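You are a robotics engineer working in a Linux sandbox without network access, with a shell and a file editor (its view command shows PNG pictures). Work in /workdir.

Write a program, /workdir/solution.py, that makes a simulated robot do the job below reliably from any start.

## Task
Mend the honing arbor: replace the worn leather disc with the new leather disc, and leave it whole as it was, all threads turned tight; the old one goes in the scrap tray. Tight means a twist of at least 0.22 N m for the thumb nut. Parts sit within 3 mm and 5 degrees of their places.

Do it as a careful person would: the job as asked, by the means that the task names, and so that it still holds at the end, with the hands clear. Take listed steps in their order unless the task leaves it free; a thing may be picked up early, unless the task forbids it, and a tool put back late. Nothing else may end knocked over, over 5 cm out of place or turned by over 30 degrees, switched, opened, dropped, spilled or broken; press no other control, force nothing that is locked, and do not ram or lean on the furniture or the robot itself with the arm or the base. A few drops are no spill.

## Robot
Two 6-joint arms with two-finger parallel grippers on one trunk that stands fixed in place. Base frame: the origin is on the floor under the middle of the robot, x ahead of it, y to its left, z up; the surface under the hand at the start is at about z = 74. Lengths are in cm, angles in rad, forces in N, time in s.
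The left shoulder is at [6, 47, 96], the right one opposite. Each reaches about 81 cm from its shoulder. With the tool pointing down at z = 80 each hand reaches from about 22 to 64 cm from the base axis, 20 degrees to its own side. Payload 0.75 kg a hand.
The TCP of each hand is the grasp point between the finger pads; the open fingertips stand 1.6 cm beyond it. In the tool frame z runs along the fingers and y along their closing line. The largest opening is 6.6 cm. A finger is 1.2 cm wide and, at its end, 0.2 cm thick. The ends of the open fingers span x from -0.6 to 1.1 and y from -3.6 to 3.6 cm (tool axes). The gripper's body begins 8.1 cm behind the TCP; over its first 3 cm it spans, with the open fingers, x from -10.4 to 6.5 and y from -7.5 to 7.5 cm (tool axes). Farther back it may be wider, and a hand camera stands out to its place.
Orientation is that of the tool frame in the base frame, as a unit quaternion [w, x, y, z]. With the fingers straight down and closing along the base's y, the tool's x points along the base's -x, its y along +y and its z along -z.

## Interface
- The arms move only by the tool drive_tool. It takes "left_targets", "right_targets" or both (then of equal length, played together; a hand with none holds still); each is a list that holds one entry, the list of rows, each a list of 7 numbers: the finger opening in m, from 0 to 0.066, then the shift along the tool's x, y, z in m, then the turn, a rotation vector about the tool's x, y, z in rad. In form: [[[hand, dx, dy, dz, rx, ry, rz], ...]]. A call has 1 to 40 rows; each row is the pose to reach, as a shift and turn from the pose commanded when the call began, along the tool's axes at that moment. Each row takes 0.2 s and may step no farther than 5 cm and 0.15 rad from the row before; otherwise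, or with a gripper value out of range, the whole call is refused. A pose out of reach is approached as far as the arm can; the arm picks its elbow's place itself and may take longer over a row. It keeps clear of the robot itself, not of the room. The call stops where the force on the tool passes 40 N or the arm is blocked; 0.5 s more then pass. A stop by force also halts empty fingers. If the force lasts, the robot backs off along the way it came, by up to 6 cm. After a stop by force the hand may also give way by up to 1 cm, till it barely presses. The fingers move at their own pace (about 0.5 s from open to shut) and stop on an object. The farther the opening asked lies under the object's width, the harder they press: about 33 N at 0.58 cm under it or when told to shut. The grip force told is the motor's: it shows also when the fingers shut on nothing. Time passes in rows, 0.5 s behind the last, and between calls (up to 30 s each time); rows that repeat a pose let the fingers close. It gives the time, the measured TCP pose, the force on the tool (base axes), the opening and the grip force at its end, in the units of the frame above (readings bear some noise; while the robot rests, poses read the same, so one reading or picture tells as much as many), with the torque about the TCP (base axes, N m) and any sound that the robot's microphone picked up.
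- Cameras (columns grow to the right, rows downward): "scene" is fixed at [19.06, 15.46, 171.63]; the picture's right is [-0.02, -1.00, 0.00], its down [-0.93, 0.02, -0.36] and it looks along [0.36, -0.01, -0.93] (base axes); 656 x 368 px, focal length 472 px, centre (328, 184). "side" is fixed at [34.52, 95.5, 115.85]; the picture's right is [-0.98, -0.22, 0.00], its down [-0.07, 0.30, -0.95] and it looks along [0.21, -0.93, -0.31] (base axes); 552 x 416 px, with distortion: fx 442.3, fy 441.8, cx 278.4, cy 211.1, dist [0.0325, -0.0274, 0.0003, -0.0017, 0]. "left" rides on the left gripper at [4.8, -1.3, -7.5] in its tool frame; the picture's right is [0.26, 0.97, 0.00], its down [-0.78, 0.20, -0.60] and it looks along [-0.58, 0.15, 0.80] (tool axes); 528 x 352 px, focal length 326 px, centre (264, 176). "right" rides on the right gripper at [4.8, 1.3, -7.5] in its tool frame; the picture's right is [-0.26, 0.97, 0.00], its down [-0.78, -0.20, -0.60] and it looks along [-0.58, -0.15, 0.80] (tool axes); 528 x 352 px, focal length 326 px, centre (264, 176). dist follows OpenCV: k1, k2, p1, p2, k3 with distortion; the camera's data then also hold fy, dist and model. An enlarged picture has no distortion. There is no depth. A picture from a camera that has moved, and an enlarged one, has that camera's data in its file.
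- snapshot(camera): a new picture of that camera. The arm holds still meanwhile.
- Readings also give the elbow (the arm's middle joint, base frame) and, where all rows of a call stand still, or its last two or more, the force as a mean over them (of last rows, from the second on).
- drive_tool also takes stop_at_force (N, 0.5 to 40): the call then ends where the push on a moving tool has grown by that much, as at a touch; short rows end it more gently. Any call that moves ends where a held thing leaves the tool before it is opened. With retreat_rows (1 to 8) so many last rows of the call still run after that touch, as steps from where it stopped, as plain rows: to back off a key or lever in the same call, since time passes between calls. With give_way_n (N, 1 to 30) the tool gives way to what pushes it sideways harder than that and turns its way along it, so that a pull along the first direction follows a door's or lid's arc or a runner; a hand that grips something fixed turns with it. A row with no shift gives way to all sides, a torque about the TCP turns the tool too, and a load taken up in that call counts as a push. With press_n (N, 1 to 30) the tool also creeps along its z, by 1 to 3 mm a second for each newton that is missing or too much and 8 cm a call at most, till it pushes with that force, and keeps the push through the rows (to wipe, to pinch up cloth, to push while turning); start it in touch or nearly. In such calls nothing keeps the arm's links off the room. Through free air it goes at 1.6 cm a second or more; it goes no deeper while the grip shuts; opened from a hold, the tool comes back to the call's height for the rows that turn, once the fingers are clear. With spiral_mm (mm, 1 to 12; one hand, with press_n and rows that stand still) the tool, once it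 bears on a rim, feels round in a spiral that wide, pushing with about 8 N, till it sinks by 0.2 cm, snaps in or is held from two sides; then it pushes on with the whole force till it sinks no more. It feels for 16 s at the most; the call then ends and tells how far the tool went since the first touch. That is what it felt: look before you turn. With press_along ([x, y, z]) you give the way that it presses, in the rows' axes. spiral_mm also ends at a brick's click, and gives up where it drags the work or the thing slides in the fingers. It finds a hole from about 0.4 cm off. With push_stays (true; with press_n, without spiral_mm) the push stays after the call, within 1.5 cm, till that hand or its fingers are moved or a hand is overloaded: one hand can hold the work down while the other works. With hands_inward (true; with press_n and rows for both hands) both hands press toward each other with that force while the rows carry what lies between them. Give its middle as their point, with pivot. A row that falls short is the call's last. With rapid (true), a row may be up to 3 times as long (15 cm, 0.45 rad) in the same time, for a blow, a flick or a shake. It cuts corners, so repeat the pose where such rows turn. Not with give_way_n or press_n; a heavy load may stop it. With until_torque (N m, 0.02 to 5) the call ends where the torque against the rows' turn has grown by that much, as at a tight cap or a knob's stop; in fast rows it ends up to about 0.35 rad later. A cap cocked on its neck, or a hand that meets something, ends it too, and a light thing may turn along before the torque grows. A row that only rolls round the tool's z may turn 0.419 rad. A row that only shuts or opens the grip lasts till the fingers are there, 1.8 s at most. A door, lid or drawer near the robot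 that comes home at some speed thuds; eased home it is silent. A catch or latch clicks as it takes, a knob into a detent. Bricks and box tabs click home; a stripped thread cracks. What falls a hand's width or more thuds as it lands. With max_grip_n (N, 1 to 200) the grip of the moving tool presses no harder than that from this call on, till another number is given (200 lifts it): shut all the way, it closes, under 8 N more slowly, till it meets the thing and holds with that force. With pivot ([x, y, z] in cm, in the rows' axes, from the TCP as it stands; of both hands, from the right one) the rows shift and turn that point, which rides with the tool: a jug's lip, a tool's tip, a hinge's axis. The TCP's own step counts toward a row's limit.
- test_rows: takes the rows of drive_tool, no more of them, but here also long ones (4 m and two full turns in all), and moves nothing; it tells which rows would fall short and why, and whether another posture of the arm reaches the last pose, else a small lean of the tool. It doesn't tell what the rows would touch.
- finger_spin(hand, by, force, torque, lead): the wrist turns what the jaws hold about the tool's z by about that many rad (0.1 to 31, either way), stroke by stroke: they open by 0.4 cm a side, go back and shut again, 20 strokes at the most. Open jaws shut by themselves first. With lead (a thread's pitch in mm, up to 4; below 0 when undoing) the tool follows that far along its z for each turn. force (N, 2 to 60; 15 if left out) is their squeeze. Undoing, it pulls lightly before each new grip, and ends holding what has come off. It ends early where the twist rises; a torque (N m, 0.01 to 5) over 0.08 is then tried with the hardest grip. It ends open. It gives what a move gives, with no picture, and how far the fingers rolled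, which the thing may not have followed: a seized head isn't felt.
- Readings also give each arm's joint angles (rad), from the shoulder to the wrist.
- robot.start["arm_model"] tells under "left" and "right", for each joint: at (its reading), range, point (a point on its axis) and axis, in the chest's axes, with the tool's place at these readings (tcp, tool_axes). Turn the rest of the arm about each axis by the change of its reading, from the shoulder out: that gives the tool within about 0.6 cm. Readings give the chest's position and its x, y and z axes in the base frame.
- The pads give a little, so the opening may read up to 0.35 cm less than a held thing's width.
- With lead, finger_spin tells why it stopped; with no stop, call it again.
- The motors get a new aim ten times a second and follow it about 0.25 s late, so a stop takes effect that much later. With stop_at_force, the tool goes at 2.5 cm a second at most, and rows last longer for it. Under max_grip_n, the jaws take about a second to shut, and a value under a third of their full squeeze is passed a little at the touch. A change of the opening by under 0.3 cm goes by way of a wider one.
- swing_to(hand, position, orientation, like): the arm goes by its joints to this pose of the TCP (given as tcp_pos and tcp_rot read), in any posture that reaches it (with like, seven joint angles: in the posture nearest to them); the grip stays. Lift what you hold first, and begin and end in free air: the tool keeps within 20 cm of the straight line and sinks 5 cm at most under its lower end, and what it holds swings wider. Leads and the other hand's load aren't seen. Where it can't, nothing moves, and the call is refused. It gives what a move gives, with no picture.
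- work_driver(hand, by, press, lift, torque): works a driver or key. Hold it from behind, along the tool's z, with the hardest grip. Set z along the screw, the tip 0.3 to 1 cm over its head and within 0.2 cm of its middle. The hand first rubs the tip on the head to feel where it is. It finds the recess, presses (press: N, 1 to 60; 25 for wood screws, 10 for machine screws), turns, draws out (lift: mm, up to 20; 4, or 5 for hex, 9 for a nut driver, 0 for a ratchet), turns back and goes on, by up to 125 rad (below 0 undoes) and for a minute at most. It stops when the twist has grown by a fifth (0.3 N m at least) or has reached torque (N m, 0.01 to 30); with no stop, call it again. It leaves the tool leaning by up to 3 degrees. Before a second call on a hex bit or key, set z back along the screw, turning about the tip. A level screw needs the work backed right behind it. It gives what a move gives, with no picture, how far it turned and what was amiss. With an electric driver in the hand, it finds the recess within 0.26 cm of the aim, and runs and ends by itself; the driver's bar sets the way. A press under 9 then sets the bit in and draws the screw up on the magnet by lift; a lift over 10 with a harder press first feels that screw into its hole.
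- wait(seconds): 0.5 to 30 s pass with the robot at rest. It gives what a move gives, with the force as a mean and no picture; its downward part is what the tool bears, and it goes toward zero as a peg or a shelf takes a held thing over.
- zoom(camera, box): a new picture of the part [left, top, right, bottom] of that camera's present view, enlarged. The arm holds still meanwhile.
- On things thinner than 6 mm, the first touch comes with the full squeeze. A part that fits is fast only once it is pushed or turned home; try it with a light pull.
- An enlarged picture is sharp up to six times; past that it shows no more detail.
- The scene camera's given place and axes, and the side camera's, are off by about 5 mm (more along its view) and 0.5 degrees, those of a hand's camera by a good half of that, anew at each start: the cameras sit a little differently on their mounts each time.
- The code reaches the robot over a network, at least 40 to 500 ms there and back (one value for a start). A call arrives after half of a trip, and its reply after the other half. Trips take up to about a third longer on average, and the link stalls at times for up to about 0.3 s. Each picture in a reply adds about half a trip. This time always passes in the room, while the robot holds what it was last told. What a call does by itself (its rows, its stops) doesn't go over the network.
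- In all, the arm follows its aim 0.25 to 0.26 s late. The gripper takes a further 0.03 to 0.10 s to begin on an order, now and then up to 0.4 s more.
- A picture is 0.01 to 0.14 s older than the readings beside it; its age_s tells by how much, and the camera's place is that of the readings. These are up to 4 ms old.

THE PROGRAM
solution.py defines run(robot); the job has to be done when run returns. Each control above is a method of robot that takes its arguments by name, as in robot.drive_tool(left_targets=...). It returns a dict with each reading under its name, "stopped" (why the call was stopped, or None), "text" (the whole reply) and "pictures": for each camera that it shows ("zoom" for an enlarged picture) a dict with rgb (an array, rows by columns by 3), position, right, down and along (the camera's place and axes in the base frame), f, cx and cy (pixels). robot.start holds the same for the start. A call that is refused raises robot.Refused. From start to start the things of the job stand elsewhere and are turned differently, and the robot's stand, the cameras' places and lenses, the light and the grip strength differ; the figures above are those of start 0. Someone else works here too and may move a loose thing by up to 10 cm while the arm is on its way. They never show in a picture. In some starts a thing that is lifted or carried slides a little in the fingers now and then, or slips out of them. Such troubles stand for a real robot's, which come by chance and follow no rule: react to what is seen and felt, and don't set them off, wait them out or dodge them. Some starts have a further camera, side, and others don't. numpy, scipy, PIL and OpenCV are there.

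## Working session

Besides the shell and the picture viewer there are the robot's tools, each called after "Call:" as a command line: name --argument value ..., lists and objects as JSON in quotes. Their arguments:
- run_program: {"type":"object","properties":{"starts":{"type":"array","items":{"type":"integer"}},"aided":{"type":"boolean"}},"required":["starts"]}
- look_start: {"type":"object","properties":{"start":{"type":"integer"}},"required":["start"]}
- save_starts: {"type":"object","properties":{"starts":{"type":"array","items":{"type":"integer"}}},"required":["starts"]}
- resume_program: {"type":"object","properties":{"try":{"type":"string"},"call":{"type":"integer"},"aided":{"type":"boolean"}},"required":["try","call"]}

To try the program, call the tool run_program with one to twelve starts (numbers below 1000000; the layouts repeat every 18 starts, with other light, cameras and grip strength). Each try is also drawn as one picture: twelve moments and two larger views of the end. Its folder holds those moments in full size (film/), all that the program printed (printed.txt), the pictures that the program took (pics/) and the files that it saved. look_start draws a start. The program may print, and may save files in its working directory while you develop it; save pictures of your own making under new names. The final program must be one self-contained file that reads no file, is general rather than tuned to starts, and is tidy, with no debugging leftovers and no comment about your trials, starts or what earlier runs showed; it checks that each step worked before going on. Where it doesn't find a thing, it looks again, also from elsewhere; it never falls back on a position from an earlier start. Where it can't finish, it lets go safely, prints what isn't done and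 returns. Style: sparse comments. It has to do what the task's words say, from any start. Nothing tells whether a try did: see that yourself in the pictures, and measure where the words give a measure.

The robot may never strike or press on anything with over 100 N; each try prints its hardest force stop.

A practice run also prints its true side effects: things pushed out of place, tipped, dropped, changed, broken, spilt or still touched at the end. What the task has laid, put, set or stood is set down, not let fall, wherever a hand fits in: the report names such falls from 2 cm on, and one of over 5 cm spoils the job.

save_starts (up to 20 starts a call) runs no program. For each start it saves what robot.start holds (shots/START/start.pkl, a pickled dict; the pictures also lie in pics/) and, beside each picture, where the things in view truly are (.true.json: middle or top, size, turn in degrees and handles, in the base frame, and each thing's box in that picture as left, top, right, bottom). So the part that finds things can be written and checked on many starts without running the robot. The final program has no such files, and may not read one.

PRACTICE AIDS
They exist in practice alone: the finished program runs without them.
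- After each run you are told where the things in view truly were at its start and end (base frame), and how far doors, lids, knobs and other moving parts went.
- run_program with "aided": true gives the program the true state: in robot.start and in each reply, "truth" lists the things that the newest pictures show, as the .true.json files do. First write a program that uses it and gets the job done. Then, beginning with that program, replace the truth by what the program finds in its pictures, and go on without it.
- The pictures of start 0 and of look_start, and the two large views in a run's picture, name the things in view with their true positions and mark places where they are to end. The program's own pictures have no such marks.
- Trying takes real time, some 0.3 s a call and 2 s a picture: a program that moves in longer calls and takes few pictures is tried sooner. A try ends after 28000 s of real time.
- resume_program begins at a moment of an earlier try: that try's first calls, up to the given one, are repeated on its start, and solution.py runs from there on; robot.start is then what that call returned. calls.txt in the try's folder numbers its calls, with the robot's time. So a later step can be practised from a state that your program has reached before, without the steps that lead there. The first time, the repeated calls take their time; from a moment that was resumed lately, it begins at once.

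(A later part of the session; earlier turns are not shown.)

```bash
cd /workdir; for r in "0 58 95" "2 58 70" "16 56 86"; do set -- $r; echo "--- $1"; ./nt 016_start$1 $2 $3 'nudge|trim' 170; done
```

```text
--- 0
[59 128s] grip 0.000 0.000
[60 128s] DROP nut high [41.31 21.54 94.44] | true [24.9, 11.6, 74.9] y151 t180
[60 128s] PRINT Trouble: injected drop
[60 128s] == take_off nut
[61 130s] grip 6.600 6.570
[63 133s] move l [44.4 14.6 93.4] err [-0.11 -0.02 -0.07] lean 0
[64 133s] loc arbor [48.35 21.83 73.91] tilt [0.2 -0.7] s 0.68 | true [48.3, 21.4, 81.5] y-91 t0
[64 133s] loc arbor [48.35 21.83 73.9 ] tilt [0.2 -0.6] s 0.66 | true [48.3, 21.4, 81.5] y-91 t0
[64 133s] loc arbor [48.34 21.83 73.9 ] tilt [0.2 -0.6] s 0.67 | true [48.3, 21.4, 81.5] y-91 t0
[64 133s] loc arbor [48.35 21.83 73.9 ] tilt [0.2 -0.6] s 0.71 | true [48.3, 21.4, 81.5] y-91 t0
[64 133s] loc arbor [48.34 21.83 73.9 ] tilt [0.3 -0.7] s 0.90 | true [48.3, 21.4, 81.5] y-91 t0
[64 133s] on_spindle nut False 0.000
[64 133s] == withdraw right
[64 133s] == pick_up left nut
[64 133s] grasp [0.6 1. ]
[65 138s] move l [32.5 19.9 79.2] err [-0.13 -0. -0.12] lean 34
[66 138s] recognise nut None | true [24.9, 11.6, 74.9] y151 t180
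[67 138s] search nut None | true [24.9, 11.6, 74.9] y151 t180
[68 138s] search nut None | true [24.9, 11.6, 74.9] y151 t180
[69 146s] move l [25.1 30.9 103. ] err [0.03 0.01 0.38] lean 1
[70 146s] search nut None | true [24.9, 11.6, 74.9] y151 t180
[71 150s] move l [30.5 42. 103. ] err [-0.04 0.03 0.1 ] lean 0
[72 150s] search nut None | true [24.9, 11.6, 74.9] y151 t180
[73 150s] search nut [25.28 11.58 75.69] tilt [3.3 0.9] s 0.80 | true [24.9, 11.6, 74.9] y151 t180
[73 150s] grasp [0.7 -1. ]
[74 158s] move l [28.1 16.6 78.2] err [-0.08 -0.04 0.12] lean 40
[75 158s] recognise nut [24.07 11.3 75.72] tilt [-2.2 -2.8] s 0.73 | true [24.9, 11.6, 74.9] y151 t180
[75 158s] grasp [-0.56 0. ]
[76 166s] move l [24.6 10. 81.4] err [-0.04 -0. 0.02] lean 32
[77 166s] recognise nut [25.3 12.06 75.61] tilt [2.4 4.1] s 0.97 | true [24.9, 11.6, 74.9] y151 t180
[77 166s] grasp [0.7 -1. ]
[78 173s] move l [28. 17.1 78.1] err [0.21 0.01 0.1 ] lean 40
[79 173s] recognise nut [24.02 11.17 75.73] tilt [-2.6 -3.1] s 0.75 | true [24.9, 11.6, 74.9] y151 t180
[79 173s] grasp [-0.56 0. ]
[80 181s] move l [24.6 9.9 81.4] err [0.01 0.02 0.1 ] lean 32
[81 181s] recognise nut [25.29 12.08 75.6 ] tilt [2.5 4.1] s 0.97 | true [24.9, 11.6, 74.9] y151 t180
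[82 186s] move l [19.6 20.3 103. ] err [-0.06 -0. 0.23] lean 0
[83 186s] search nut None | true [24.9, 11.6, 74.9] y151 t180
[84 190s] move l [46.1 34.6 103. ] err [0.02 -0.04 0.02] lean 0
[85 190s] search nut None | true [24.9, 11.6, 74.9] y151 t180
[86 194s] move l [34. 11.7 103. ] err [0.04 0.08 -0.04] lean 0
[87 194s] search nut None | true [24.9, 11.6, 74.9] y151 t180
[88 197s] move l [47.3 18.8 103. ] err [0.07 -0.09 -0.13] lean 0
[89 197s] search nut None | true [24.9, 11.6, 74.9] y151 t180
[90 202s] move l [34.7 55.9 103. ] err [-0.11 -0.04 0.19] lean 0
[91 202s] search nut None | true [24.9, 11.6, 74.9] y151 t180
[92 202s] search nut None | true [24.9, 11.6, 74.9] y151 t180
[93 207s] move l [18.4 38.5 103. ] err [-0.09 -0.04 0.25] lean 1
[94 207s] search nut None | true [24.9, 11.6, 74.9] y151 t180
[94 207s] PRINT Trouble: the nut is not to be found
[94 207s] == take_off nut
[95 212s] move l [44.5 14.7 93.4] err [-0.08 -0.11 0.04] lean 0
--- 2
[60 123s] grip 0.000 0.020
[61 123s] DROP nut high [36.78 21.38 94.46] | true [20.5, 13.7, 75.8] y-72 t90
[61 123s] PRINT Trouble: injected drop
[61 123s] == take_off nut
[62 125s] grip 6.600 6.600
[64 128s] move l [40.3 14.5 93.7] err [-0.07 -0.07 -0.06] lean 0
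[65 128s] loc arbor [44.21 21.36 74.22] tilt [0.1 -0.6] s 0.71 | true [44.5, 21.6, 81.5] y-90 t0
[65 128s] loc arbor [44.21 21.35 74.22] tilt [0.1 -0.6] s 0.67 | true [44.5, 21.6, 81.5] y-90 t0
[65 128s] loc arbor [44.21 21.35 74.22] tilt [0.2 -0.6] s 0.68 | true [44.5, 21.6, 81.5] y-90 t0
[65 128s] loc arbor [44.22 21.36 74.22] tilt [0.2 -0.5] s 0.71 | true [44.5, 21.6, 81.5] y-90 t0
[65 128s] loc arbor [44.2 21.35 74.22] tilt [0.1 -0.6] s 0.88 | true [44.5, 21.6, 81.5] y-90 t0
[65 128s] on_spindle nut False 0.000
[65 128s] == withdraw right
[65 128s] == pick_up left nut
[65 128s] grasp [0.6 0. ]
[65 128s] PRINT Trouble: a pose is out of the left arm's reach
[65 128s] == take_off nut
[66 130s] move l [40.1 14.4 93.7] err [-0.09 -0.03 -0.18] lean 0
[67 130s] loc arbor [44.2 21.36 74.22] tilt [0.1 -0.6] s 0.73 | true [44.5, 21.6, 81.5] y-90 t0
[67 130s] loc arbor [44.21 21.36 74.22] tilt [0.1 -0.6] s 0.68 | true [44.5, 21.6, 81.5] y-90 t0
[67 130s] loc arbor [44.2 21.36 74.22] tilt [0.2 -0.5] s 0.71 | true [44.5, 21.6, 81.5] y-90 t0
[67 130s] loc arbor [44.21 21.36 74.22] tilt [0.1 -0.6] s 0.69 | true [44.5, 21.6, 81.5] y-90 t0
[67 130s] loc arbor [44.19 21.35 74.22] tilt [0.1 -0.6] s 0.90 | true [44.5, 21.6, 81.5] y-90 t0
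[67 130s] on_spindle nut False 0.000
[67 130s] == withdraw right
[67 130s] == pick_up left nut
[67 130s] grasp [0.6 0. ]
[67 130s] PRINT Trouble: a pose is out of the left arm's reach
[67 130s] == take_off nut
[68 132s] move l [40.1 14.5 93.7] err [0.03 -0.09 0. ] lean 0
[69 132s] loc arbor [44.19 21.39 74.21] tilt [0.1 -0.6] s 0.73 | true [44.5, 21.6, 81.5] y-90 t0
[69 132s] loc arbor [44.19 21.39 74.21] tilt [0.2 -0.6] s 0.69 | true [44.5, 21.6, 81.5] y-90 t0
[69 132s] loc arbor [44.19 21.39 74.22] tilt [0.3 -0.6] s 0.70 | true [44.5, 21.6, 81.5] y-90 t0
[69 132s] loc arbor [44.19 21.39 74.22] tilt [0.1 -0.6] s 0.70 | true [44.5, 21.6, 81.5] y-90 t0
[69 132s] loc arbor [44.18 21.39 74.21] tilt [0.1 -0.7] s 0.89 | true [44.5, 21.6, 81.5] y-90 t0
[69 132s] on_spindle nut False 0.000
[69 132s] == withdraw right
[69 132s] == pick_up left nut
[69 132s] grasp [0.6 0. ]
[69 132s] PRINT Trouble: a pose is out of the left arm's reach
[69 132s] == take_off nut
[70 135s] move l [40.1 14.5 93.7] err [0.07 -0.04 0.02] lean 0
--- 16
[57 118s] grip 0.000 0.020
[58 118s] DROP nut high [39.35 15.57 94.49] | true [24.2, 34.8, 74.9] y-31 t180
[58 118s] PRINT Trouble: injected drop
[58 118s] == take_off nut
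[59 119s] grip 6.600 6.570
[61 123s] move l [38.8 1.6 93.7] err [0.05 -0. 0.04] lean 0
[62 123s] loc arbor [44.44 7.48 74.18] tilt [-0.1 -0.6] s 0.69 | true [44.5, 7.2, 81.5] y-61 t0
[62 123s] loc arbor [44.44 7.48 74.18] tilt [0.1 -0.6] s 0.68 | true [44.5, 7.2, 81.5] y-61 t0
[62 123s] loc arbor [44.44 7.48 74.18] tilt [0.1 -0.6] s 0.69 | true [44.5, 7.2, 81.5] y-61 t0
[62 123s] loc arbor [44.44 7.48 74.18] tilt [0.2 -0.5] s 0.70 | true [44.5, 7.2, 81.5] y-61 t0
[62 123s] loc arbor [44.44 7.48 74.18] tilt [-0. -0.6] s 0.92 | true [44.5, 7.2, 81.5] y-61 t0
[62 123s] on_spindle nut False 0.000
[62 123s] == withdraw right
[62 123s] == pick_up left nut
[62 123s] grasp [0.6 0. ]
[63 126s] move l [34.7 20.3 79.2] err [0.02 -0.05 5.46] lean 34
[64 126s] recognise nut None | true [24.2, 34.8, 74.9] y-31 t180
[65 126s] search nut None | true [24.2, 34.8, 74.9] y-31 t180
[66 126s] search nut None | true [24.2, 34.8, 74.9] y-31 t180
[68 133s] move l [25.1 30.9 103. ] err [-0.03 0.04 0.22] lean 1
[69 133s] search nut None | true [24.2, 34.8, 74.9] y-31 t180
[70 136s] move l [30.5 42. 103. ] err [0.06 0.03 0.17] lean 0
[71 136s] search nut None | true [24.2, 34.8, 74.9] y-31 t180
[72 136s] search nut None | true [24.2, 34.8, 74.9] y-31 t180
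[73 141s] move l [19.6 20.2 103. ] err [0.02 0.15 0.13] lean 1
[74 141s] search nut None | true [24.2, 34.8, 74.9] y-31 t180
[75 145s] move l [46.1 34.6 103. ] err [-0.04 0.03 0.11] lean 0
[76 145s] search nut None | true [24.2, 34.8, 74.9] y-31 t180
[77 149s] move l [34. 11.7 103. ] err [-0. 0.13 0.28] lean 0
[78 149s] search nut None | true [24.2, 34.8, 74.9] y-31 t180
[79 152s] move l [47.3 18.7 103. ] err [-0.02 -0.02 0.02] lean 0
[80 152s] search nut None | true [24.2, 34.8, 74.9] y-31 t180
[81 156s] move l [34.7 55.8 103. ] err [0.01 0. 0.22] lean 0
[82 156s] search nut None | true [24.2, 34.8, 74.9] y-31 t180
[83 156s] search nut None | true [24.2, 34.8, 74.9] y-31 t180
[84 161s] move l [18.4 38.5 103. ] err [0.03 0.06 0.2 ] lean 1
[85 161s] search nut None | true [24.2, 34.8, 74.9] y-31 t180
[85 161s] PRINT Trouble: the nut is not to be found
[85 161s] == take_off nut
[86 165s] move l [38.9 1.6 93.7] err [-0.06 -0.04 0.22] lean 0
```

```bash
cd /workdir; for r in "8 56 75" "10 60 112" "11 110 156"; do set -- $r; echo "--- $1"; ./nt 016_start$1 $2 $3 'nudge|trim' 150; done
```

```text
--- 8
[56 120s] grip 0.000 0.000
[57 120s] DROP nut high [35.83 28.42 94.43] | true [32.4, 26.0, 74.9] y125 t180
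[57 120s] PRINT Trouble: injected drop
[57 120s] == take_off nut
[58 122s] grip 6.600 6.580
[60 126s] move l [38.7 8.4 93.8] err [-0. 0.08 -0.03] lean 0
[61 126s] loc arbor [43.67 14.83 74.29] tilt [0. -0.6] s 0.69 | true [44.0, 14.7, 81.5] y-91 t0
[61 126s] loc arbor [43.67 14.82 74.29] tilt [0. -0.6] s 0.67 | true [44.0, 14.7, 81.5] y-91 t0
[61 126s] loc arbor [43.67 14.83 74.29] tilt [0.1 -0.6] s 0.69 | true [44.0, 14.7, 81.5] y-91 t0
[61 126s] loc arbor [43.67 14.82 74.29] tilt [0. -0.6] s 0.70 | true [44.0, 14.7, 81.5] y-91 t0
[61 126s] loc arbor [43.67 14.82 74.29] tilt [0.1 -0.6] s 0.93 | true [44.0, 14.7, 81.5] y-91 t0
[61 126s] on_spindle nut False 0.000
[61 126s] == withdraw right
[61 126s] == pick_up left nut
[61 126s] grasp [0. 0.5]
[62 130s] move l [33.4 29. 81.3] err [0.05 0.07 0.04] lean 0
[63 130s] recognise nut None | true [32.4, 26.0, 74.9] y125 t180
[64 130s] search nut [32.45 26.05 75.87] tilt [0.4 1.2] s 0.85 | true [32.4, 26.0, 74.9] y125 t180
[64 130s] grasp [0.7 0. ]
[65 138s] move l [29.4 29.6 78.4] err [0.26 -0.08 0.16] lean 40
[66 138s] recognise nut [33.69 27.34 75.84] tilt [3.5 3.7] s 0.80 | true [32.4, 26.0, 74.9] y125 t180
[66 138s] grasp [0.7 0. ]
[67 141s] move l [29.5 30.7 78.4] err [0.22 -0.13 0.06] lean 40
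[68 141s] recognise nut [33.65 27.39 75.78] tilt [3.7 3.4] s 0.87 | true [32.4, 26.0, 74.9] y125 t180
[69 145s] move l [33.3 27.8 76.1] err [0.13 -0.12 0.14] lean 40
[70 145s] loc nut [33.49 27.07 75.8 ] tilt [2.6 4.2] s 0.77 | true [32.4, 26.0, 74.9] y125 t180
[71 147s] grip 0.000 3.440
[72 149s] move l [33.5 27.7 79.2] err [0.08 -0.07 -0.03] lean 40
[73 149s] loc nut [33.83 27.38 78.85] tilt [2.8 4.5] s 0.87 | true [32.9, 26.4, 77.9] y124 t179
[73 149s] == park left
[73 149s] PRINT Trouble: a pose is out of the left arm's reach
[73 149s] == take_off nut
[74 149s] loc nut [33.82 27.39 78.86] tilt [2.8 4.6] s 0.86 | true [32.9, 26.4, 77.9] y124 t179
[74 149s] == park left
[74 149s] PRINT Trouble: a pose is out of the left arm's reach
[74 149s] == take_off nut
[75 149s] loc nut [33.82 27.4 78.87] tilt [2.7 4.5] s 0.85 | true [32.9, 26.4, 77.9] y124 t179
[75 149s] == park left
[75 149s] PRINT Trouble: a pose is out of the left arm's reach
[75 149s] == take_off nut
--- 10
[60 133s] grip 0.000 0.010
[61 133s] DROP nut high [40.17 17.01 94.64] | true [20.2, 15.2, 74.9] y143 t180
[61 133s] PRINT Trouble: injected drop
[61 133s] == take_off nut
[62 135s] grip 6.600 6.610
[64 139s] move l [41.6 1.7 93.4] err [0.08 -0.07 0.01] lean 2
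[65 139s] loc arbor [47. 7.87 73.91] tilt [0.2 -0.3] s 0.69 | true [46.8, 7.4, 81.5] y-43 t0
[65 139s] loc arbor [46.99 7.86 73.91] tilt [0.3 -0.3] s 0.68 | true [46.8, 7.4, 81.5] y-43 t0
[65 139s] loc arbor [46.99 7.87 73.91] tilt [0.3 -0.3] s 0.65 | true [46.8, 7.4, 81.5] y-43 t0
[65 139s] loc arbor [46.99 7.88 73.91] tilt [0.3 -0.3] s 0.66 | true [46.8, 7.4, 81.5] y-43 t0
[65 139s] loc arbor [47.01 7.89 73.91] tilt [0.3 -0.4] s 0.88 | true [46.8, 7.4, 81.5] y-43 t0
[65 139s] on_spindle nut False 0.000
[65 139s] == withdraw right
[65 139s] == pick_up left nut
[65 139s] grasp [0. -2.5]
[66 147s] move l [42.4 16.8 81.3] err [0.1 0.01 0.17] lean 0
[67 147s] recognise nut None | true [20.2, 15.2, 74.9] y143 t180
[68 147s] search nut None | true [20.2, 15.2, 74.9] y143 t180
[69 147s] search nut None | true [20.2, 15.2, 74.9] y143 t180
[70 156s] move l [25.1 30.9 103. ] err [-0.09 -0.04 0.36] lean 1
[71 156s] search nut None | true [20.2, 15.2, 74.9] y143 t180
[72 160s] move l [30.5 42. 103. ] err [-0.19 -0.03 0.11] lean 0
[73 160s] search nut None | true [20.2, 15.2, 74.9] y143 t180
[74 160s] search nut None | true [20.2, 15.2, 74.9] y143 t180
[75 165s] move l [19.6 20.3 103. ] err [-0.1 0.11 0.01] lean 0
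[76 165s] search nut None | true [20.2, 15.2, 74.9] y143 t180
[77 169s] move l [46.1 34.6 103. ] err [-0.08 0.15 0.03] lean 0
[78 169s] search nut None | true [20.2, 15.2, 74.9] y143 t180
[79 173s] move l [34. 11.7 103. ] err [-0.08 -0.06 0.06] lean 0
[80 173s] search nut None | true [20.2, 15.2, 74.9] y143 t180
[81 176s] move l [47.3 18.8 103. ] err [-0.1 0.11 0.15] lean 0
[82 176s] search nut None | true [20.2, 15.2, 74.9] y143 t180
[83 180s] move l [34.7 55.9 103. ] err [-0.13 -0.13 0.34] lean 1
[84 180s] search nut None | true [20.2, 15.2, 74.9] y143 t180
[85 180s] search nut None | true [20.2, 15.2, 74.9] y143 t180
[86 185s] move l [18.4 38.5 103. ] err [-0.12 0.07 0.3 ] lean 1
[87 185s] search nut [50.26 -4.78 74.07] tilt [0. 0.] s 0.76 | true [20.2, 15.2, 74.9] y143 t180
[87 185s] PRINT Trouble: the nut lies too far off for the left hand
[87 185s] == take_off nut
[88 190s] move l [41.7 1.7 93.4] err [-0.09 0.12 0.68] lean 3
[89 190s] loc arbor [47. 7.89 73.91] tilt [0.2 -0.4] s 0.69 | true [46.8, 7.4, 81.5] y-43 t0
[89 190s] loc arbor [46.99 7.87 73.91] tilt [0.2 -0.3] s 0.68 | true [46.8, 7.4, 81.5] y-43 t0
[89 190s] loc arbor [47. 7.87 73.91] tilt [0.2 -0.3] s 0.66 | true [46.8, 7.4, 81.5] y-43 t0
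[89 190s] loc arbor [46.99 7.87 73.91] tilt [0.3 -0.3] s 0.72 | true [46.8, 7.4, 81.5] y-43 t0
[89 190s] loc arbor [47.01 7.89 73.91] tilt [0.3 -0.5] s 0.91 | true [46.8, 7.4, 81.5] y-43 t0
[89 190s] on_spindle nut False 0.000
[89 190s] == withdraw left
[90 194s] move l [29.9 39.6 103. ] err [-0.06 0.04 0.26] lean 1
[90 194s] == pick_up right nut
[90 194s] grasp [0.15 -0.5 ]
[91 199s] move r [47.2 -5.6 81. ] err [-0.03 0.03 -0.09] lean 8
[92 199s] recognise nut None | true [20.2, 15.2, 74.9] y143 t180
[93 199s] search nut None | true [20.2, 15.2, 74.9] y143 t180
[94 199s] search nut None | true [20.2, 15.2, 74.9] y143 t180
[95 206s] move r [25.1 -30.9 103. ] err [0.05 0.07 0.27] lean 0
[96 206s] search nut None | true [20.2, 15.2, 74.9] y143 t180
[97 210s] move r [30.5 -42. 103. ] err [-0.05 -0.05 0.14] lean 0
[98 210s] search nut None | true [20.2, 15.2, 74.9] y143 t180
[99 210s] search nut None | true [20.2, 15.2, 74.9] y143 t180
[100 215s] move r [19.6 -20.3 103. ] err [-0.04 0. 0.08] lean 0
[101 215s] search nut None | true [20.2, 15.2, 74.9] y143 t180
[102 219s] move r [46.1 -34.6 103. ] err [-0.17 -0.03 0.03] lean 0
[103 219s] search nut None | true [20.2, 15.2, 74.9] y143 t180
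[104 222s] move r [34. -11.8 103. ] err [0.12 0.03 -0.04] lean 0
[105 222s] search nut None | true [20.2, 15.2, 74.9] y143 t180
[106 226s] move r [47.3 -18.8 103. ] err [-0.03 -0.06 0.13] lean 0
[107 226s] search nut None | true [20.2, 15.2, 74.9] y143 t180
[108 230s] move r [34.7 -55.9 103. ] err [0.05 0.18 0.16] lean 0
[109 230s] search nut None | true [20.2, 15.2, 74.9] y143 t180
[110 230s] search nut None | true [20.2, 15.2, 74.9] y143 t180
[111 235s] move r [18.4 -38.5 103. ] err [-0.05 -0.02 0.05] lean 0
[112 235s] search nut None | true [20.2, 15.2, 74.9] y143 t180
[112 235s] PRINT Trouble: the nut is not to be found
[112 235s] == take_off nut
--- 11
[111 231s] grip 0.000 0.000
[112 231s] DROP nut high [30.06 8.2 94.09] | true [30.4, 16.6, 74.9] y83 t180
[112 231s] PRINT Trouble: injected drop
[112 231s] == take_off nut
[113 235s] move l [53.4 11.8 93.6] err [-0.13 -0.03 -0.63] lean 4
[114 235s] loc arbor [56.4 19.09 74.14] tilt [-1.3 -1.3] s 0.69 | true [57.1, 18.8, 81.5] y-53 t0
[114 235s] loc arbor [56.45 19.09 74.14] tilt [0.4 -0.3] s 0.69 | true [57.1, 18.8, 81.5] y-53 t0
[114 235s] loc arbor [56.45 19.1 74.15] tilt [0.3 -0.4] s 0.72 | true [57.1, 18.8, 81.5] y-53 t0
[114 235s] loc arbor [56.45 19.1 74.15] tilt [0.4 -0.4] s 0.80 | true [57.1, 18.8, 81.5] y-53 t0
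[114 235s] loc arbor [56.44 19.1 74.14] tilt [0.2 -0.5] s 0.90 | true [57.1, 18.8, 81.5] y-53 t0
[114 235s] on_spindle nut False 0.000
[114 235s] == withdraw right
[115 238s] grip 1.200 1.190
[117 244s] move r [29.9 -39.6 103. ] err [-0.07 0.03 0.15] lean 1
[117 244s] == pick_up left nut
[117 244s] grasp [0. 0.]
[118 248s] move l [28.8 10. 81.3] err [-0.05 0.08 -0.13] lean 0
[119 248s] recognise nut None | true [30.4, 16.6, 74.9] y83 t180
[120 248s] search nut None | true [30.4, 16.6, 74.9] y83 t180
[121 248s] search nut [42.99 6.04 74.72] tilt [0. 0.] s 0.92 | true [30.4, 16.6, 74.9] y83 t180
[121 248s] grasp [0. 0.]
[122 256s] move l [41.5 7.7 82. ] err [-0.06 0.09 -0.25] lean 0
[123 256s] recognise nut None | true [30.4, 16.6, 74.9] y83 t180
[124 262s] move l [25.1 30.9 103. ] err [-0.02 0.08 0.21] lean 0
[125 262s] search nut None | true [30.4, 16.6, 74.9] y83 t180
[126 266s] move l [30.5 42.1 103. ] err [-0.17 -0.05 -0.02] lean 0
[127 266s] search nut None | true [30.4, 16.6, 74.9] y83 t180
[128 266s] search nut None | true [30.4, 16.6, 74.9] y83 t180
[129 272s] move l [19.6 20.3 103. ] err [-0.01 0.21 0.02] lean 0
[130 272s] search nut [30.33 17.5 75.67] tilt [1.4 -0.4] s 0.98 | true [30.4, 16.6, 74.9] y83 t180
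[130 272s] grasp [0.7 0. ]
[130 272s] PRINT Trouble: a pose is out of the left arm's reach
[130 272s] == take_off nut
[131 277s] move l [53.5 11.7 93.6] err [-0.13 0.06 -0.87] lean 4
[132 277s] loc arbor [56.4 19.1 74.14] tilt [-1.4 -1.4] s 0.65 | true [57.1, 18.8, 81.5] y-53 t0
[132 277s] loc arbor [56.46 19.12 74.14] tilt [0.2 -0.5] s 0.69 | true [57.1, 18.8, 81.5] y-53 t0
[132 277s] loc arbor [56.46 19.12 74.14] tilt [0.2 -0.5] s 0.73 | true [57.1, 18.8, 81.5] y-53 t0
[132 277s] loc arbor [56.46 19.12 74.14] tilt [0.2 -0.4] s 0.76 | true [57.1, 18.8, 81.5] y-53 t0
[132 277s] loc arbor [56.45 19.12 74.14] tilt [0.2 -0.5] s 0.90 | true [57.1, 18.8, 81.5] y-53 t0
[132 277s] on_spindle nut False 0.000
[132 277s] == withdraw right
[132 277s] == pick_up left nut
[132 277s] grasp [0. 0.]
[133 282s] move l [28.8 10. 81.3] err [-0.08 0.01 -0.18] lean 1
[134 282s] recognise nut None | true [30.4, 16.6, 74.9] y83 t180
[135 282s] search nut None | true [30.4, 16.6, 74.9] y83 t180
[136 282s] search nut [43. 5.99 74.67] tilt [0. 0.] s 0.93 | true [30.4, 16.6, 74.9] y83 t180
[136 282s] grasp [0. 0.5]
[137 291s] move l [40.9 6.7 82. ] err [-0.13 0.18 -0.33] lean 1
[138 291s] recognise nut None | true [30.4, 16.6, 74.9] y83 t180
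[139 296s] move l [25.1 30.9 103. ] err [-0.05 0.11 0.17] lean 0
[140 296s] search nut [31.02 17.06 75.6 ] tilt [0.6 -1.5] s 0.99 | true [30.4, 16.6, 74.9] y83 t180
[140 296s] grasp [0.7 0. ]
[140 296s] PRINT Trouble: a pose is out of the left arm's reach
[140 296s] == take_off nut
[141 301s] move l [53.5 11.8 93.6] err [-0.21 0.1 -0.37] lean 4
[142 301s] loc arbor [56.44 19.1 74.14] tilt [0.2 -0.4] s 0.72 | true [57.1, 18.8, 81.5] y-53 t0
[142 301s] loc arbor [56.37 19.08 74.14] tilt [-1.6 -1.3] s 0.66 | true [57.1, 18.8, 81.5] y-53 t0
[142 301s] loc arbor [56.44 19.1 74.14] tilt [0.2 -0.4] s 0.73 | true [57.1, 18.8, 81.5] y-53 t0
[142 301s] loc arbor [56.44 19.1 74.14] tilt [0.3 -0.3] s 0.78 | true [57.1, 18.8, 81.5] y-53 t0
[142 301s] loc arbor [56.43 19.11 74.14] tilt [0.3 -0.5] s 0.92 | true [57.1, 18.8, 81.5] y-53 t0
[142 301s] on_spindle nut False 0.000
[142 301s] == withdraw right
[142 301s] == pick_up left nut
[142 301s] grasp [0. 0.]
[143 306s] move l [28.8 10. 81.3] err [-0.07 0.08 -0.18] lean 0
[144 306s] recognise nut None | true [30.4, 16.6, 74.9] y83 t180
[145 306s] search nut None | true [30.4, 16.6, 74.9] y83 t180
[146 306s] search nut [42.99 6.05 74.72] tilt [0. 0.] s 0.93 | true [30.4, 16.6, 74.9] y83 t180
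[146 306s] grasp [0. 0.]
[147 314s] move l [41.5 7.7 82. ] err [-0.16 0.12 -0.27] lean 1
[148 314s] recognise nut None | true [30.4, 16.6, 74.9] y83 t180
[149 320s] move l [25.1 30.9 103. ] err [-0.08 -0.02 0.15] lean 0
[150 320s] search nut None | true [30.4, 16.6, 74.9] y83 t180
[151 324s] move l [30.5 42.1 103. ] err [-0.12 0.03 -0.02] lean 0
[152 324s] search nut None | true [30.4, 16.6, 74.9] y83 t180
[153 324s] search nut None | true [30.4, 16.6, 74.9] y83 t180
[154 330s] move l [19.6 20.3 103. ] err [-0.06 0.19 0.02] lean 0
[155 330s] search nut [30.27 17.57 75.82] tilt [1.2 -0.7] s 0.98 | true [30.4, 16.6, 74.9] y83 t180
[155 330s] grasp [0.7 0. ]
[155 330s] PRINT Trouble: a pose is out of the left arm's reach
[155 330s] PRINT Not done: take off the nut; take off the flange; take off the felt; take off the worn; put on the new leather disc; put on the felt d
[155 330s] == withdraw left
[156 334s] move l [29.9 39.6 103. ] err [-0.08 0.05 0.02] lean 0
[156 334s] == withdraw right
```

```bash
cd /workdir; for r in "1 88 112" "1 137 172" "7 136 227"; do set -- $r; echo "--- $1"; ./nt 016_start$1 $2 $3 'nudge|trim|loc arbor|withdraw' 130; done
```

```text
--- 1
[88 180s] DROP nut high [44.7 25.92 94.39] | true [28.0, 21.6, 74.9] y-52 t0
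[88 180s] PRINT Trouble: injected drop
[88 180s] == take_off nut
[89 182s] grip 6.600 6.630
[91 186s] move l [38.8 6.8 93.5] err [-0.12 0.09 -0.6 ] lean 1
[92 186s] loc arbor [44.16 12.85 74.04] tilt [-1.7 -0.8] s 0.67 | true [43.4, 12.3, 81.5] y-61 t0
[92 186s] loc arbor [44.16 12.85 74.04] tilt [-2. -1.] s 0.70 | true [43.4, 12.3, 81.5] y-61 t0
[92 186s] loc arbor [44.23 12.86 74.04] tilt [-0. -0.6] s 0.71 | true [43.4, 12.3, 81.5] y-61 t0
[92 186s] loc arbor [44.23 12.86 74.04] tilt [-0.1 -0.6] s 0.71 | true [43.4, 12.3, 81.5] y-61 t0
[92 186s] loc arbor [44.22 12.86 74.04] tilt [0. -0.6] s 0.89 | true [43.4, 12.3, 81.5] y-61 t0
[92 186s] on_spindle nut False 0.000
[92 186s] == pick_up left nut
[92 186s] grasp [0. 0.]
[93 190s] move l [41.1 27.1 81.3] err [-0.11 0.11 -0.39] lean 0
[94 190s] recognise nut None | true [28.0, 21.6, 74.9] y-52 t0
[95 190s] search nut None | true [28.0, 21.6, 74.9] y-52 t0
[96 190s] search nut [48.7 6.83 75.71] tilt [35.2 -45.2] s 0.78 | true [28.0, 21.6, 74.9] y-52 t0
[96 190s] grasp [0.7 -0.15]
[97 198s] STOP drive_tool stopped in row 18 (left hand): the force on the tool passed its limit at 40 N (the readings are from aft
[97 198s] PRINT Trouble: the left arm stopped in row 18 (left hand): the force on the tool passed its limit at 40 N (the readings 
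[97 198s] == take_off nut
[99 203s] move l [38.8 6.8 93.5] err [-0.09 0.03 -0.86] lean 1
[100 203s] loc arbor [44.18 12.89 74.04] tilt [-1.2 -0.5] s 0.64 | true [43.4, 12.3, 81.5] y-61 t0
[100 203s] loc arbor [44.23 12.9 74.04] tilt [0.2 -0.5] s 0.70 | true [43.4, 12.3, 81.5] y-61 t0
[100 203s] loc arbor [44.23 12.89 74.04] tilt [0.2 -0.5] s 0.78 | true [43.4, 12.3, 81.5] y-61 t0
[100 203s] loc arbor [44.24 12.89 74.04] tilt [0.1 -0.4] s 0.77 | true [43.4, 12.3, 81.5] y-61 t0
[100 203s] loc arbor [44.23 12.9 74.04] tilt [0.1 -0.6] s 0.92 | true [43.4, 12.3, 81.5] y-61 t0
[100 203s] on_spindle nut False 0.000
[100 203s] == pick_up left nut
[100 203s] grasp [0. 0.]
[101 208s] move l [41.1 27.1 81.3] err [-0.03 0.05 -0.42] lean 0
[102 208s] recognise nut None | true [28.0, 21.6, 74.9] y-52 t0
[103 208s] search nut None | true [28.0, 21.6, 74.9] y-52 t0
[104 208s] search nut None | true [28.0, 21.6, 74.9] y-52 t0
[105 215s] move l [25.1 30.9 103. ] err [0.02 -0.18 0.31] lean 0
[106 215s] search nut [28.2 22.81 74.05] tilt [0. 0.] s 1.00 | true [28.0, 21.6, 74.9] y-52 t0
[106 215s] grasp [0. 0.]
[107 218s] move l [26.7 24.5 81.3] err [-0.03 -0.09 -0.24] lean 0
[108 218s] recognise nut [28.23 22.32 74.05] tilt [0. 0.8] s 0.99 | true [28.0, 21.6, 74.9] y-52 t0
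[109 222s] move l [28.4 22.2 76.3] err [-0.22 0.23 -0.36] lean 1
[111 224s] loc nut [28.41 22.34 74.08] tilt [-0. 1.] s 0.91 | true [28.0, 21.6, 74.9] y-52 t0
[112 225s] grip 0.000 3.350
--- 1
[137 270s] DROP flange high [39.84 23.72 94.53] | true [18.6, 22.4, 74.5] y45 t0
[137 270s] PRINT Trouble: injected drop
[137 270s] == take_off flange
[138 272s] grip 6.600 6.630
[140 276s] move l [38.8 6.8 93.5] err [-0.02 0.15 -0.7 ] lean 1
[141 276s] loc arbor [44.23 12.88 74.04] tilt [0.1 -0.6] s 0.67 | true [43.4, 12.3, 81.5] y-61 t0
[141 276s] loc arbor [44.23 12.88 74.04] tilt [0.2 -0.6] s 0.74 | true [43.4, 12.3, 81.5] y-61 t0
[141 276s] loc arbor [44.23 12.88 74.04] tilt [0.1 -0.5] s 0.99 | true [43.4, 12.3, 81.5] y-61 t0
[141 276s] on_spindle flange False 0.000
[141 276s] == pick_up left flange
[141 276s] grasp [0.6 -0.5]
[142 281s] move l [38.2 27.1 78.9] err [-0.16 0.11 -0.44] lean 34
[143 281s] recognise flange None | true [18.6, 22.4, 74.5] y45 t0
[144 281s] search flange None | true [18.6, 22.4, 74.5] y45 t0
[145 281s] search flange [18.87 21.53 74.59] tilt [0. 0.] s 0.92 | true [18.6, 22.4, 74.5] y45 t0
[145 281s] grasp [-0.6 1. ]
[146 292s] move l [20.6 21.3 82. ] err [0.06 0.08 -0.36] lean 35
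[147 292s] recognise flange [18.81 23.52 74.13] tilt [3.3 -1. ] s 0.81 | true [18.6, 22.4, 74.5] y45 t0
[147 292s] grasp [-0.6 1. ]
[148 294s] move l [20.6 23.4 81.6] err [0.14 -0.15 0.13] lean 34
[149 294s] recognise flange [18.59 23.49 74.21] tilt [4.8 -1.1] s 0.81 | true [18.6, 22.4, 74.5] y45 t0
[150 298s] move l [19.7 23.4 76. ] err [0.07 0.01 -0.05] lean 39
[151 298s] loc flange [18.72 23.47 74.35] tilt [4.6 0.3] s 0.85 | true [18.6, 22.4, 74.5] y45 t0
[152 300s] grip 0.000 3.590
[153 302s] move l [19.8 23.3 78.9] err [0.34 -0.15 -0.46] lean 38
[154 302s] loc flange [19.01 23.28 76.74] tilt [2.7 -1.2] s 0.66 | true [18.9, 22.1, 77.1] y46 t13
[154 302s] loc flange [19.1 23.23 76.72] tilt [-2. 1.2] s 0.71 | true [18.9, 22.1, 77.1] y46 t13
[155 302s] loc flange [19.11 23.22 76.73] tilt [-2.3 1.3] s 0.72 | true [18.9, 22.1, 77.1] y46 t13
[155 302s] loc flange [19.11 23.21 76.74] tilt [-2.5 2.1] s 0.72 | true [18.9, 22.1, 77.1] y46 t13
[155 302s] == park left
[156 308s] move l [39. 31.5 80.7] err [-0.06 0.14 -0.42] lean 41
[157 308s] loc flange None | true [37.5, 31.4, 78.4] y31 t45
[157 308s] loc flange None | true [37.5, 31.4, 78.4] y31 t45
[157 308s] == set_down left
[158 311s] move l [39. 31.5 75.2] err [0.38 -0.01 1.02] lean 40
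[159 313s] grip 6.600 6.370
[160 316s] move l [38.7 33.1 82.7] err [0.24 -0.09 0.04] lean 40
[161 316s] recognise flange [38.29 31.88 74.72] tilt [-0.2 -2.2] s 1.00 | true [37.9, 31.3, 74.5] y23 t0
[161 316s] == take_off felt
[162 320s] move l [38.7 6.8 93.5] err [0.09 0.02 -0.82] lean 1
[163 320s] loc arbor [44.22 12.91 74.04] tilt [0.1 -0.6] s 0.99 | true [43.4, 12.3, 81.5] y-61 t0
[163 320s] loc arbor [44.22 12.9 74.04] tilt [0.2 -0.6] s 0.70 | true [43.4, 12.3, 81.5] y-61 t0
[163 320s] loc arbor [44.23 12.9 74.04] tilt [0.2 -0.6] s 0.67 | true [43.4, 12.3, 81.5] y-61 t0
[163 320s] on_spindle felt True 0.000
[164 323s] move l [43.5 13.3 92.8] err [-0. -0.09 0.06] lean 0
[165 323s] loc arbor [43.72 13.03 74.13] tilt [0.5 -0.2] s 0.96 | true [43.4, 12.3, 81.5] y-61 t0
[166 326s] move l [44. 12.8 87. ] err [-0.08 0.16 -0.77] lean 1
[168 330s] grip 0.000 4.610
[169 333s] move l [44. 12.8 92.9] err [0.06 -0.05 -0.01] lean 0
[170 333s] loc felt [43.97 12.8 90.47] tilt [0.1 -0.1] s 0.95 | true [43.5, 12.2, 91.3] y-59 t0
[170 333s] == park left
[171 336s] move l [44.1 12.7 94.5] err [-0.01 -0.03 -0.03] lean 0
[171 336s] PRINT Trouble: a pose is out of the left arm's reach
[171 336s] == take_off felt
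[172 336s] loc felt [43.91 12.77 92.04] tilt [0.2 0. ] s 0.99 | true [43.4, 12.1, 92.9] y-59 t1
[172 336s] == park left
--- 7
[136 287s] DROP flange edge [46. 26.09 0. ] | true [45.6, 22.1, 74.5] y-105 t0
[136 287s] PRINT Trouble: injected drop
[136 287s] == take_off flange
[137 289s] grip 6.600 6.590
[138 292s] move l [37.3 5.7 93.6] err [-0.03 -0.04 0.21] lean 0
[139 292s] loc arbor [42.57 11.94 74.11] tilt [-0.3 -0.8] s 0.59 | true [42.7, 10.9, 81.5] y-88 t0
[139 292s] loc arbor [42.59 11.95 74.11] tilt [0.3 -0.6] s 0.67 | true [42.7, 10.9, 81.5] y-88 t0
[139 292s] loc arbor [42.58 11.95 74.12] tilt [0.2 -0.6] s 0.93 | true [42.7, 10.9, 81.5] y-88 t0
[139 292s] on_spindle flange False 0.000
[139 292s] == pick_up left flange
[139 292s] grasp [0. 0.]
[140 297s] move l [44. 27.2 81. ] err [-0.02 0.04 -0.02] lean 0
[141 297s] recognise flange [45.73 22.74 74.14] tilt [0.2 0. ] s 1.00 | true [45.6, 22.1, 74.5] y-105 t0
[141 297s] grasp [0. 1.]
[142 303s] move l [43.7 21.8 81.1] err [-0.03 -0.04 0.06] lean 0
[143 303s] recognise flange [45.6 22.8 74.18] tilt [0.5 -0.9] s 1.00 | true [45.6, 22.1, 74.5] y-105 t0
[144 306s] move l [45.8 22.9 76.2] err [-0.04 -0.03 0.02] lean 0
[145 306s] loc flange [45.7 22.69 74.12] tilt [0.4 -0.8] s 0.98 | true [45.6, 22.1, 74.5] y-105 t0
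[146 308s] grip 0.000 3.640
[147 311s] STOP drive_tool stopped in row 7 (left hand): the held thing left the tool; the commanded pose is now the measured one
[147 311s] PRINT Trouble: the left arm stopped in row 7 (left hand): the held thing left the tool; the commanded pose is now the m
[147 311s] == take_off flange
[148 312s] grip 6.600 6.600
[150 318s] move l [37.3 5.7 93.6] err [0.07 0.17 0.03] lean 0
[151 318s] loc arbor [42.59 11.96 74.12] tilt [-0.3 -0.8] s 0.60 | true [42.7, 10.9, 81.5] y-88 t0
[151 318s] loc arbor [42.61 11.96 74.12] tilt [0.2 -0.6] s 0.69 | true [42.7, 10.9, 81.5] y-88 t0
[151 318s] loc arbor [42.6 11.96 74.12] tilt [0.2 -0.6] s 0.94 | true [42.7, 10.9, 81.5] y-88 t0
[151 318s] on_spindle flange False 0.000
[151 318s] == pick_up left flange
[151 318s] grasp [0. 1.]
[152 324s] move l [43.8 21.9 81. ] err [0. -0.01 0.14] lean 0
[153 324s] recognise flange [45.68 22.9 74.18] tilt [0.6 -1.1] s 0.99 | true [45.7, 22.2, 74.5] y-112 t0
[154 328s] move l [45.9 23. 76.2] err [-0.1 0.06 -0.09] lean 0
[155 328s] loc flange [45.76 22.8 74.1 ] tilt [0.2 -1.3] s 0.98 | true [45.7, 22.2, 74.5] y-112 t0
[156 330s] grip 0.000 3.590
[157 332s] move l [45.9 23. 79.2] err [0.02 -0.01 -0.14] lean 0
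[158 332s] loc flange [45.73 22.95 77.02] tilt [0.6 -1. ] s 1.00 | true [45.7, 22.4, 77.4] y-112 t0
[159 332s] loc flange [45.71 22.95 77.03] tilt [0.8 -1.1] s 0.99 | true [45.7, 22.4, 77.4] y-112 t0
[159 332s] == park left
[160 339s] move l [41.2 26. 80.9] err [0.02 0.17 0.02] lean 1
[161 339s] loc flange [41. 26.15 79. ] tilt [-0.1 0.7] s 1.00 | true [41.0, 25.7, 79.4] y-169 t1
[161 339s] == set_down left
[162 343s] move l [41.2 26. 75.5] err [0.19 -0.03 0.64] lean 1
[163 344s] grip 6.600 6.570
[164 347s] move l [39.3 27.2 81. ] err [0.08 -0.02 0.05] lean 1
[165 347s] recognise flange [41.16 26.02 74.09] tilt [-0. 0.1] s 1.00 | true [41.1, 25.4, 74.5] y-169 t0
[165 347s] == take_off felt
[166 351s] move l [37.3 5.7 93.6] err [0.04 0.09 -0.13] lean 0
[167 351s] loc arbor [42.63 11.96 74.12] tilt [0.2 -0.6] s 0.92 | true [42.7, 10.9, 81.5] y-88 t0
[167 351s] loc arbor [42.63 11.96 74.11] tilt [0.3 -0.6] s 0.69 | true [42.7, 10.9, 81.5] y-88 t0
[167 351s] loc arbor [42.63 11.96 74.11] tilt [0.3 -0.6] s 0.63 | true [42.7, 10.9, 81.5] y-88 t0
[167 351s] on_spindle felt True 0.000
[168 354s] move l [42.3 12. 92.9] err [-0.05 -0.04 -0.16] lean 0
[169 354s] loc arbor [42.52 11.7 74.26] tilt [0.3 -0.3] s 0.96 | true [42.7, 10.9, 81.5] y-88 t0
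[170 357s] move l [42.8 11.4 87.1] err [-0.04 -0.04 -0. ] lean 0
[171 359s] grip 0.000 4.520
[172 362s] move l [42.8 11.5 92.9] err [0.02 0.08 -0.17] lean 0
[173 362s] loc felt [42.68 11.71 90.5 ] tilt [0.1 -0.6] s 0.96 | true [42.7, 10.9, 91.2] y-88 t0
[173 362s] == park left
[174 364s] move l [42.8 11.6 94.5] err [-0.01 0.03 -0.1 ] lean 0
[175 368s] move l [41.4 16.4 94.4] err [0.01 -0. -0.02] lean 35
[178 373s] grip 0.000 0.000
[179 373s] DROP felt high [40.03 21.24 94.44] | true [23.6, 2.8, 76.4] y-131 t90
[179 373s] PRINT Trouble: injected drop
[179 373s] == take_off felt
[180 375s] grip 6.600 6.570
[182 379s] move l [37.2 5.7 93.6] err [0.07 0.02 -0.12] lean 0
[183 379s] loc arbor [42.62 11.93 74.11] tilt [0.3 -0.6] s 0.72 | true [42.7, 10.9, 81.5] y-88 t0
[183 379s] loc arbor [42.62 11.93 74.11] tilt [0.2 -0.6] s 0.68 | true [42.7, 10.9, 81.5] y-88 t0
[183 379s] loc arbor [42.62 11.93 74.11] tilt [-0.2 -0.7] s 0.90 | true [42.7, 10.9, 81.5] y-88 t0
[183 379s] on_spindle felt False 0.000
[183 379s] == pick_up left felt
[183 379s] grasp [0. 1.]
[184 384s] move l [37.1 23.5 81.2] err [0.09 0.06 0.06] lean 0
[185 384s] recognise felt None | true [23.6, 2.8, 76.4] y-131 t90
[186 384s] search felt None | true [23.6, 2.8, 76.4] y-131 t90
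[187 384s] search felt None | true [23.6, 2.8, 76.4] y-131 t90
[188 392s] move l [25.1 30.9 103. ] err [-0.03 0.08 0.14] lean 0
[189 392s] search felt None | true [23.6, 2.8, 76.4] y-131 t90
[190 396s] move l [30.5 42. 103. ] err [0.04 -0.03 0.09] lean 0
[191 396s] search felt None | true [23.6, 2.8, 76.4] y-131 t90
[192 396s] search felt None | true [23.6, 2.8, 76.4] y-131 t90
[193 402s] move l [19.6 20.3 103. ] err [0.11 0.04 0.04] lean 0
[194 402s] search felt [22.8 4.66 76.64] tilt [43.1 -37.5] s 0.97 | true [23.6, 2.8, 76.4] y-131 t90
[194 402s] grasp [-0.56 0.48]
[195 407s] move l [24.5 3.2 82.9] err [-0.1 0.1 -0.43] lean 32
[196 407s] recognise felt [23.29 4.2 77.16] tilt [42.7 -37.7] s 0.86 | true [23.6, 2.8, 76.4] y-131 t90
[196 407s] grasp [-0.56 0.46]
[197 409s] move l [25. 2.7 83.6] err [0.03 -0.12 0.08] lean 32
[198 409s] recognise felt [23.27 4.2 77.09] tilt [44.6 -35.6] s 0.86 | true [23.6, 2.8, 76.4] y-131 t90
[199 413s] move l [24.6 3.1 78. ] err [0.1 0.09 -0.22] lean 32
[201 415s] loc felt [23.32 4.15 77.11] tilt [43.2 -37.2] s 0.77 | true [23.6, 2.8, 76.4] y-131 t90
[202 416s] grip 0.000 4.560
[203 419s] move l [24.7 3.1 81.1] err [0.12 -0.2 0.24] lean 31
[204 419s] loc felt [23.65 3.89 80.54] tilt [43.2 -37. ] s 0.87 | true [23.9, 2.5, 79.9] y-128 t91
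[204 419s] == park left
[205 425s] move l [30.1 21.9 81.3] err [-0.05 -0.08 6.52] lean 40
[206 425s] loc felt [30.89 21.43 86.07] tilt [6.7 -6.5] s 0.77 | true [30.0, 20.8, 87.1] y-66 t162
[206 425s] == set_down left
[207 426s] PRINT Trouble: a pose is out of the left arm's reach
[207 426s] == take_off felt
[208 426s] loc felt [30.73 21.59 85.91] tilt [4.9 -5.6] s 0.72 | true [30.0, 20.8, 87.1] y-66 t162
[208 426s] loc felt [30.48 21.86 86.05] tilt [5.8 -6.5] s 0.72 | true [30.0, 20.8, 87.1] y-66 t162
[208 426s] == park left
[209 429s] move l [29.7 21.9 81.1] err [0.42 -0.25 6.88] lean 40
[210 429s] loc felt [30.84 21.32 86.22] tilt [4.2 -4.4] s 0.69 | true [30.1, 20.7, 87.3] y-66 t162
[210 429s] loc felt [30.6 21.58 86.33] tilt [5.2 -5.8] s 0.70 | true [30.1, 20.7, 87.3] y-66 t162
[210 429s] == set_down left
[211 430s] PRINT Trouble: a pose is out of the left arm's reach
[211 430s] == take_off felt
[212 430s] loc felt [30.4 21.55 86.26] tilt [5.3 -6. ] s 0.81 | true [30.1, 20.7, 87.2] y-66 t162
[212 430s] == park left
[213 433s] move l [30.1 21.8 81. ] err [0.08 -0.2 7.09] lean 41
[214 433s] loc felt [30.41 21.51 86.5 ] tilt [5.4 -5.9] s 0.83 | true [30.2, 20.6, 87.4] y-66 t163
[214 433s] == set_down left
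[215 434s] PRINT Trouble: a pose is out of the left arm's reach
[215 434s] == take_off felt
[216 434s] loc felt [30.34 21.59 86.5 ] tilt [5.7 -6.1] s 0.87 | true [30.2, 20.6, 87.4] y-66 t163
[216 434s] == park left
[217 437s] move l [30.3 21.6 80.9] err [0.02 -0.1 7.27] lean 41
[218 437s] loc felt [30.21 21.49 86.68] tilt [5.6 -6.4] s 0.86 | true [30.3, 20.6, 87.4] y-66 t163
[218 437s] == set_down left
[220 440s] move l [30.5 21.7 75.4] err [-0.17 -0.11 12.64] lean 41
[220 440s] PRINT Trouble: something is in the way of the felt
[220 440s] == take_off felt
[221 440s] loc felt [30.21 21.51 86.57] tilt [5.5 -6.8] s 0.88 | true [30.4, 20.6, 87.2] y-65 t163
[221 440s] == park left
[223 443s] move l [30.6 20.1 80.9] err [-0.28 1.43 7.11] lean 41
[224 443s] loc felt [30.08 21.56 86.53] tilt [5.8 -6.9] s 0.89 | true [30.4, 20.6, 87.2] y-65 t163
[224 443s] == set_down left
[226 445s] move l [30.6 20.1 75.4] err [-0.29 1.33 12.52] lean 41
[226 445s] PRINT Trouble: something is in the way of the felt
[226 445s] PRINT Not done: take off the felt; take off the worn; put on the new leather disc; put on the felt disc; put on the fla
[226 445s] == park left
```

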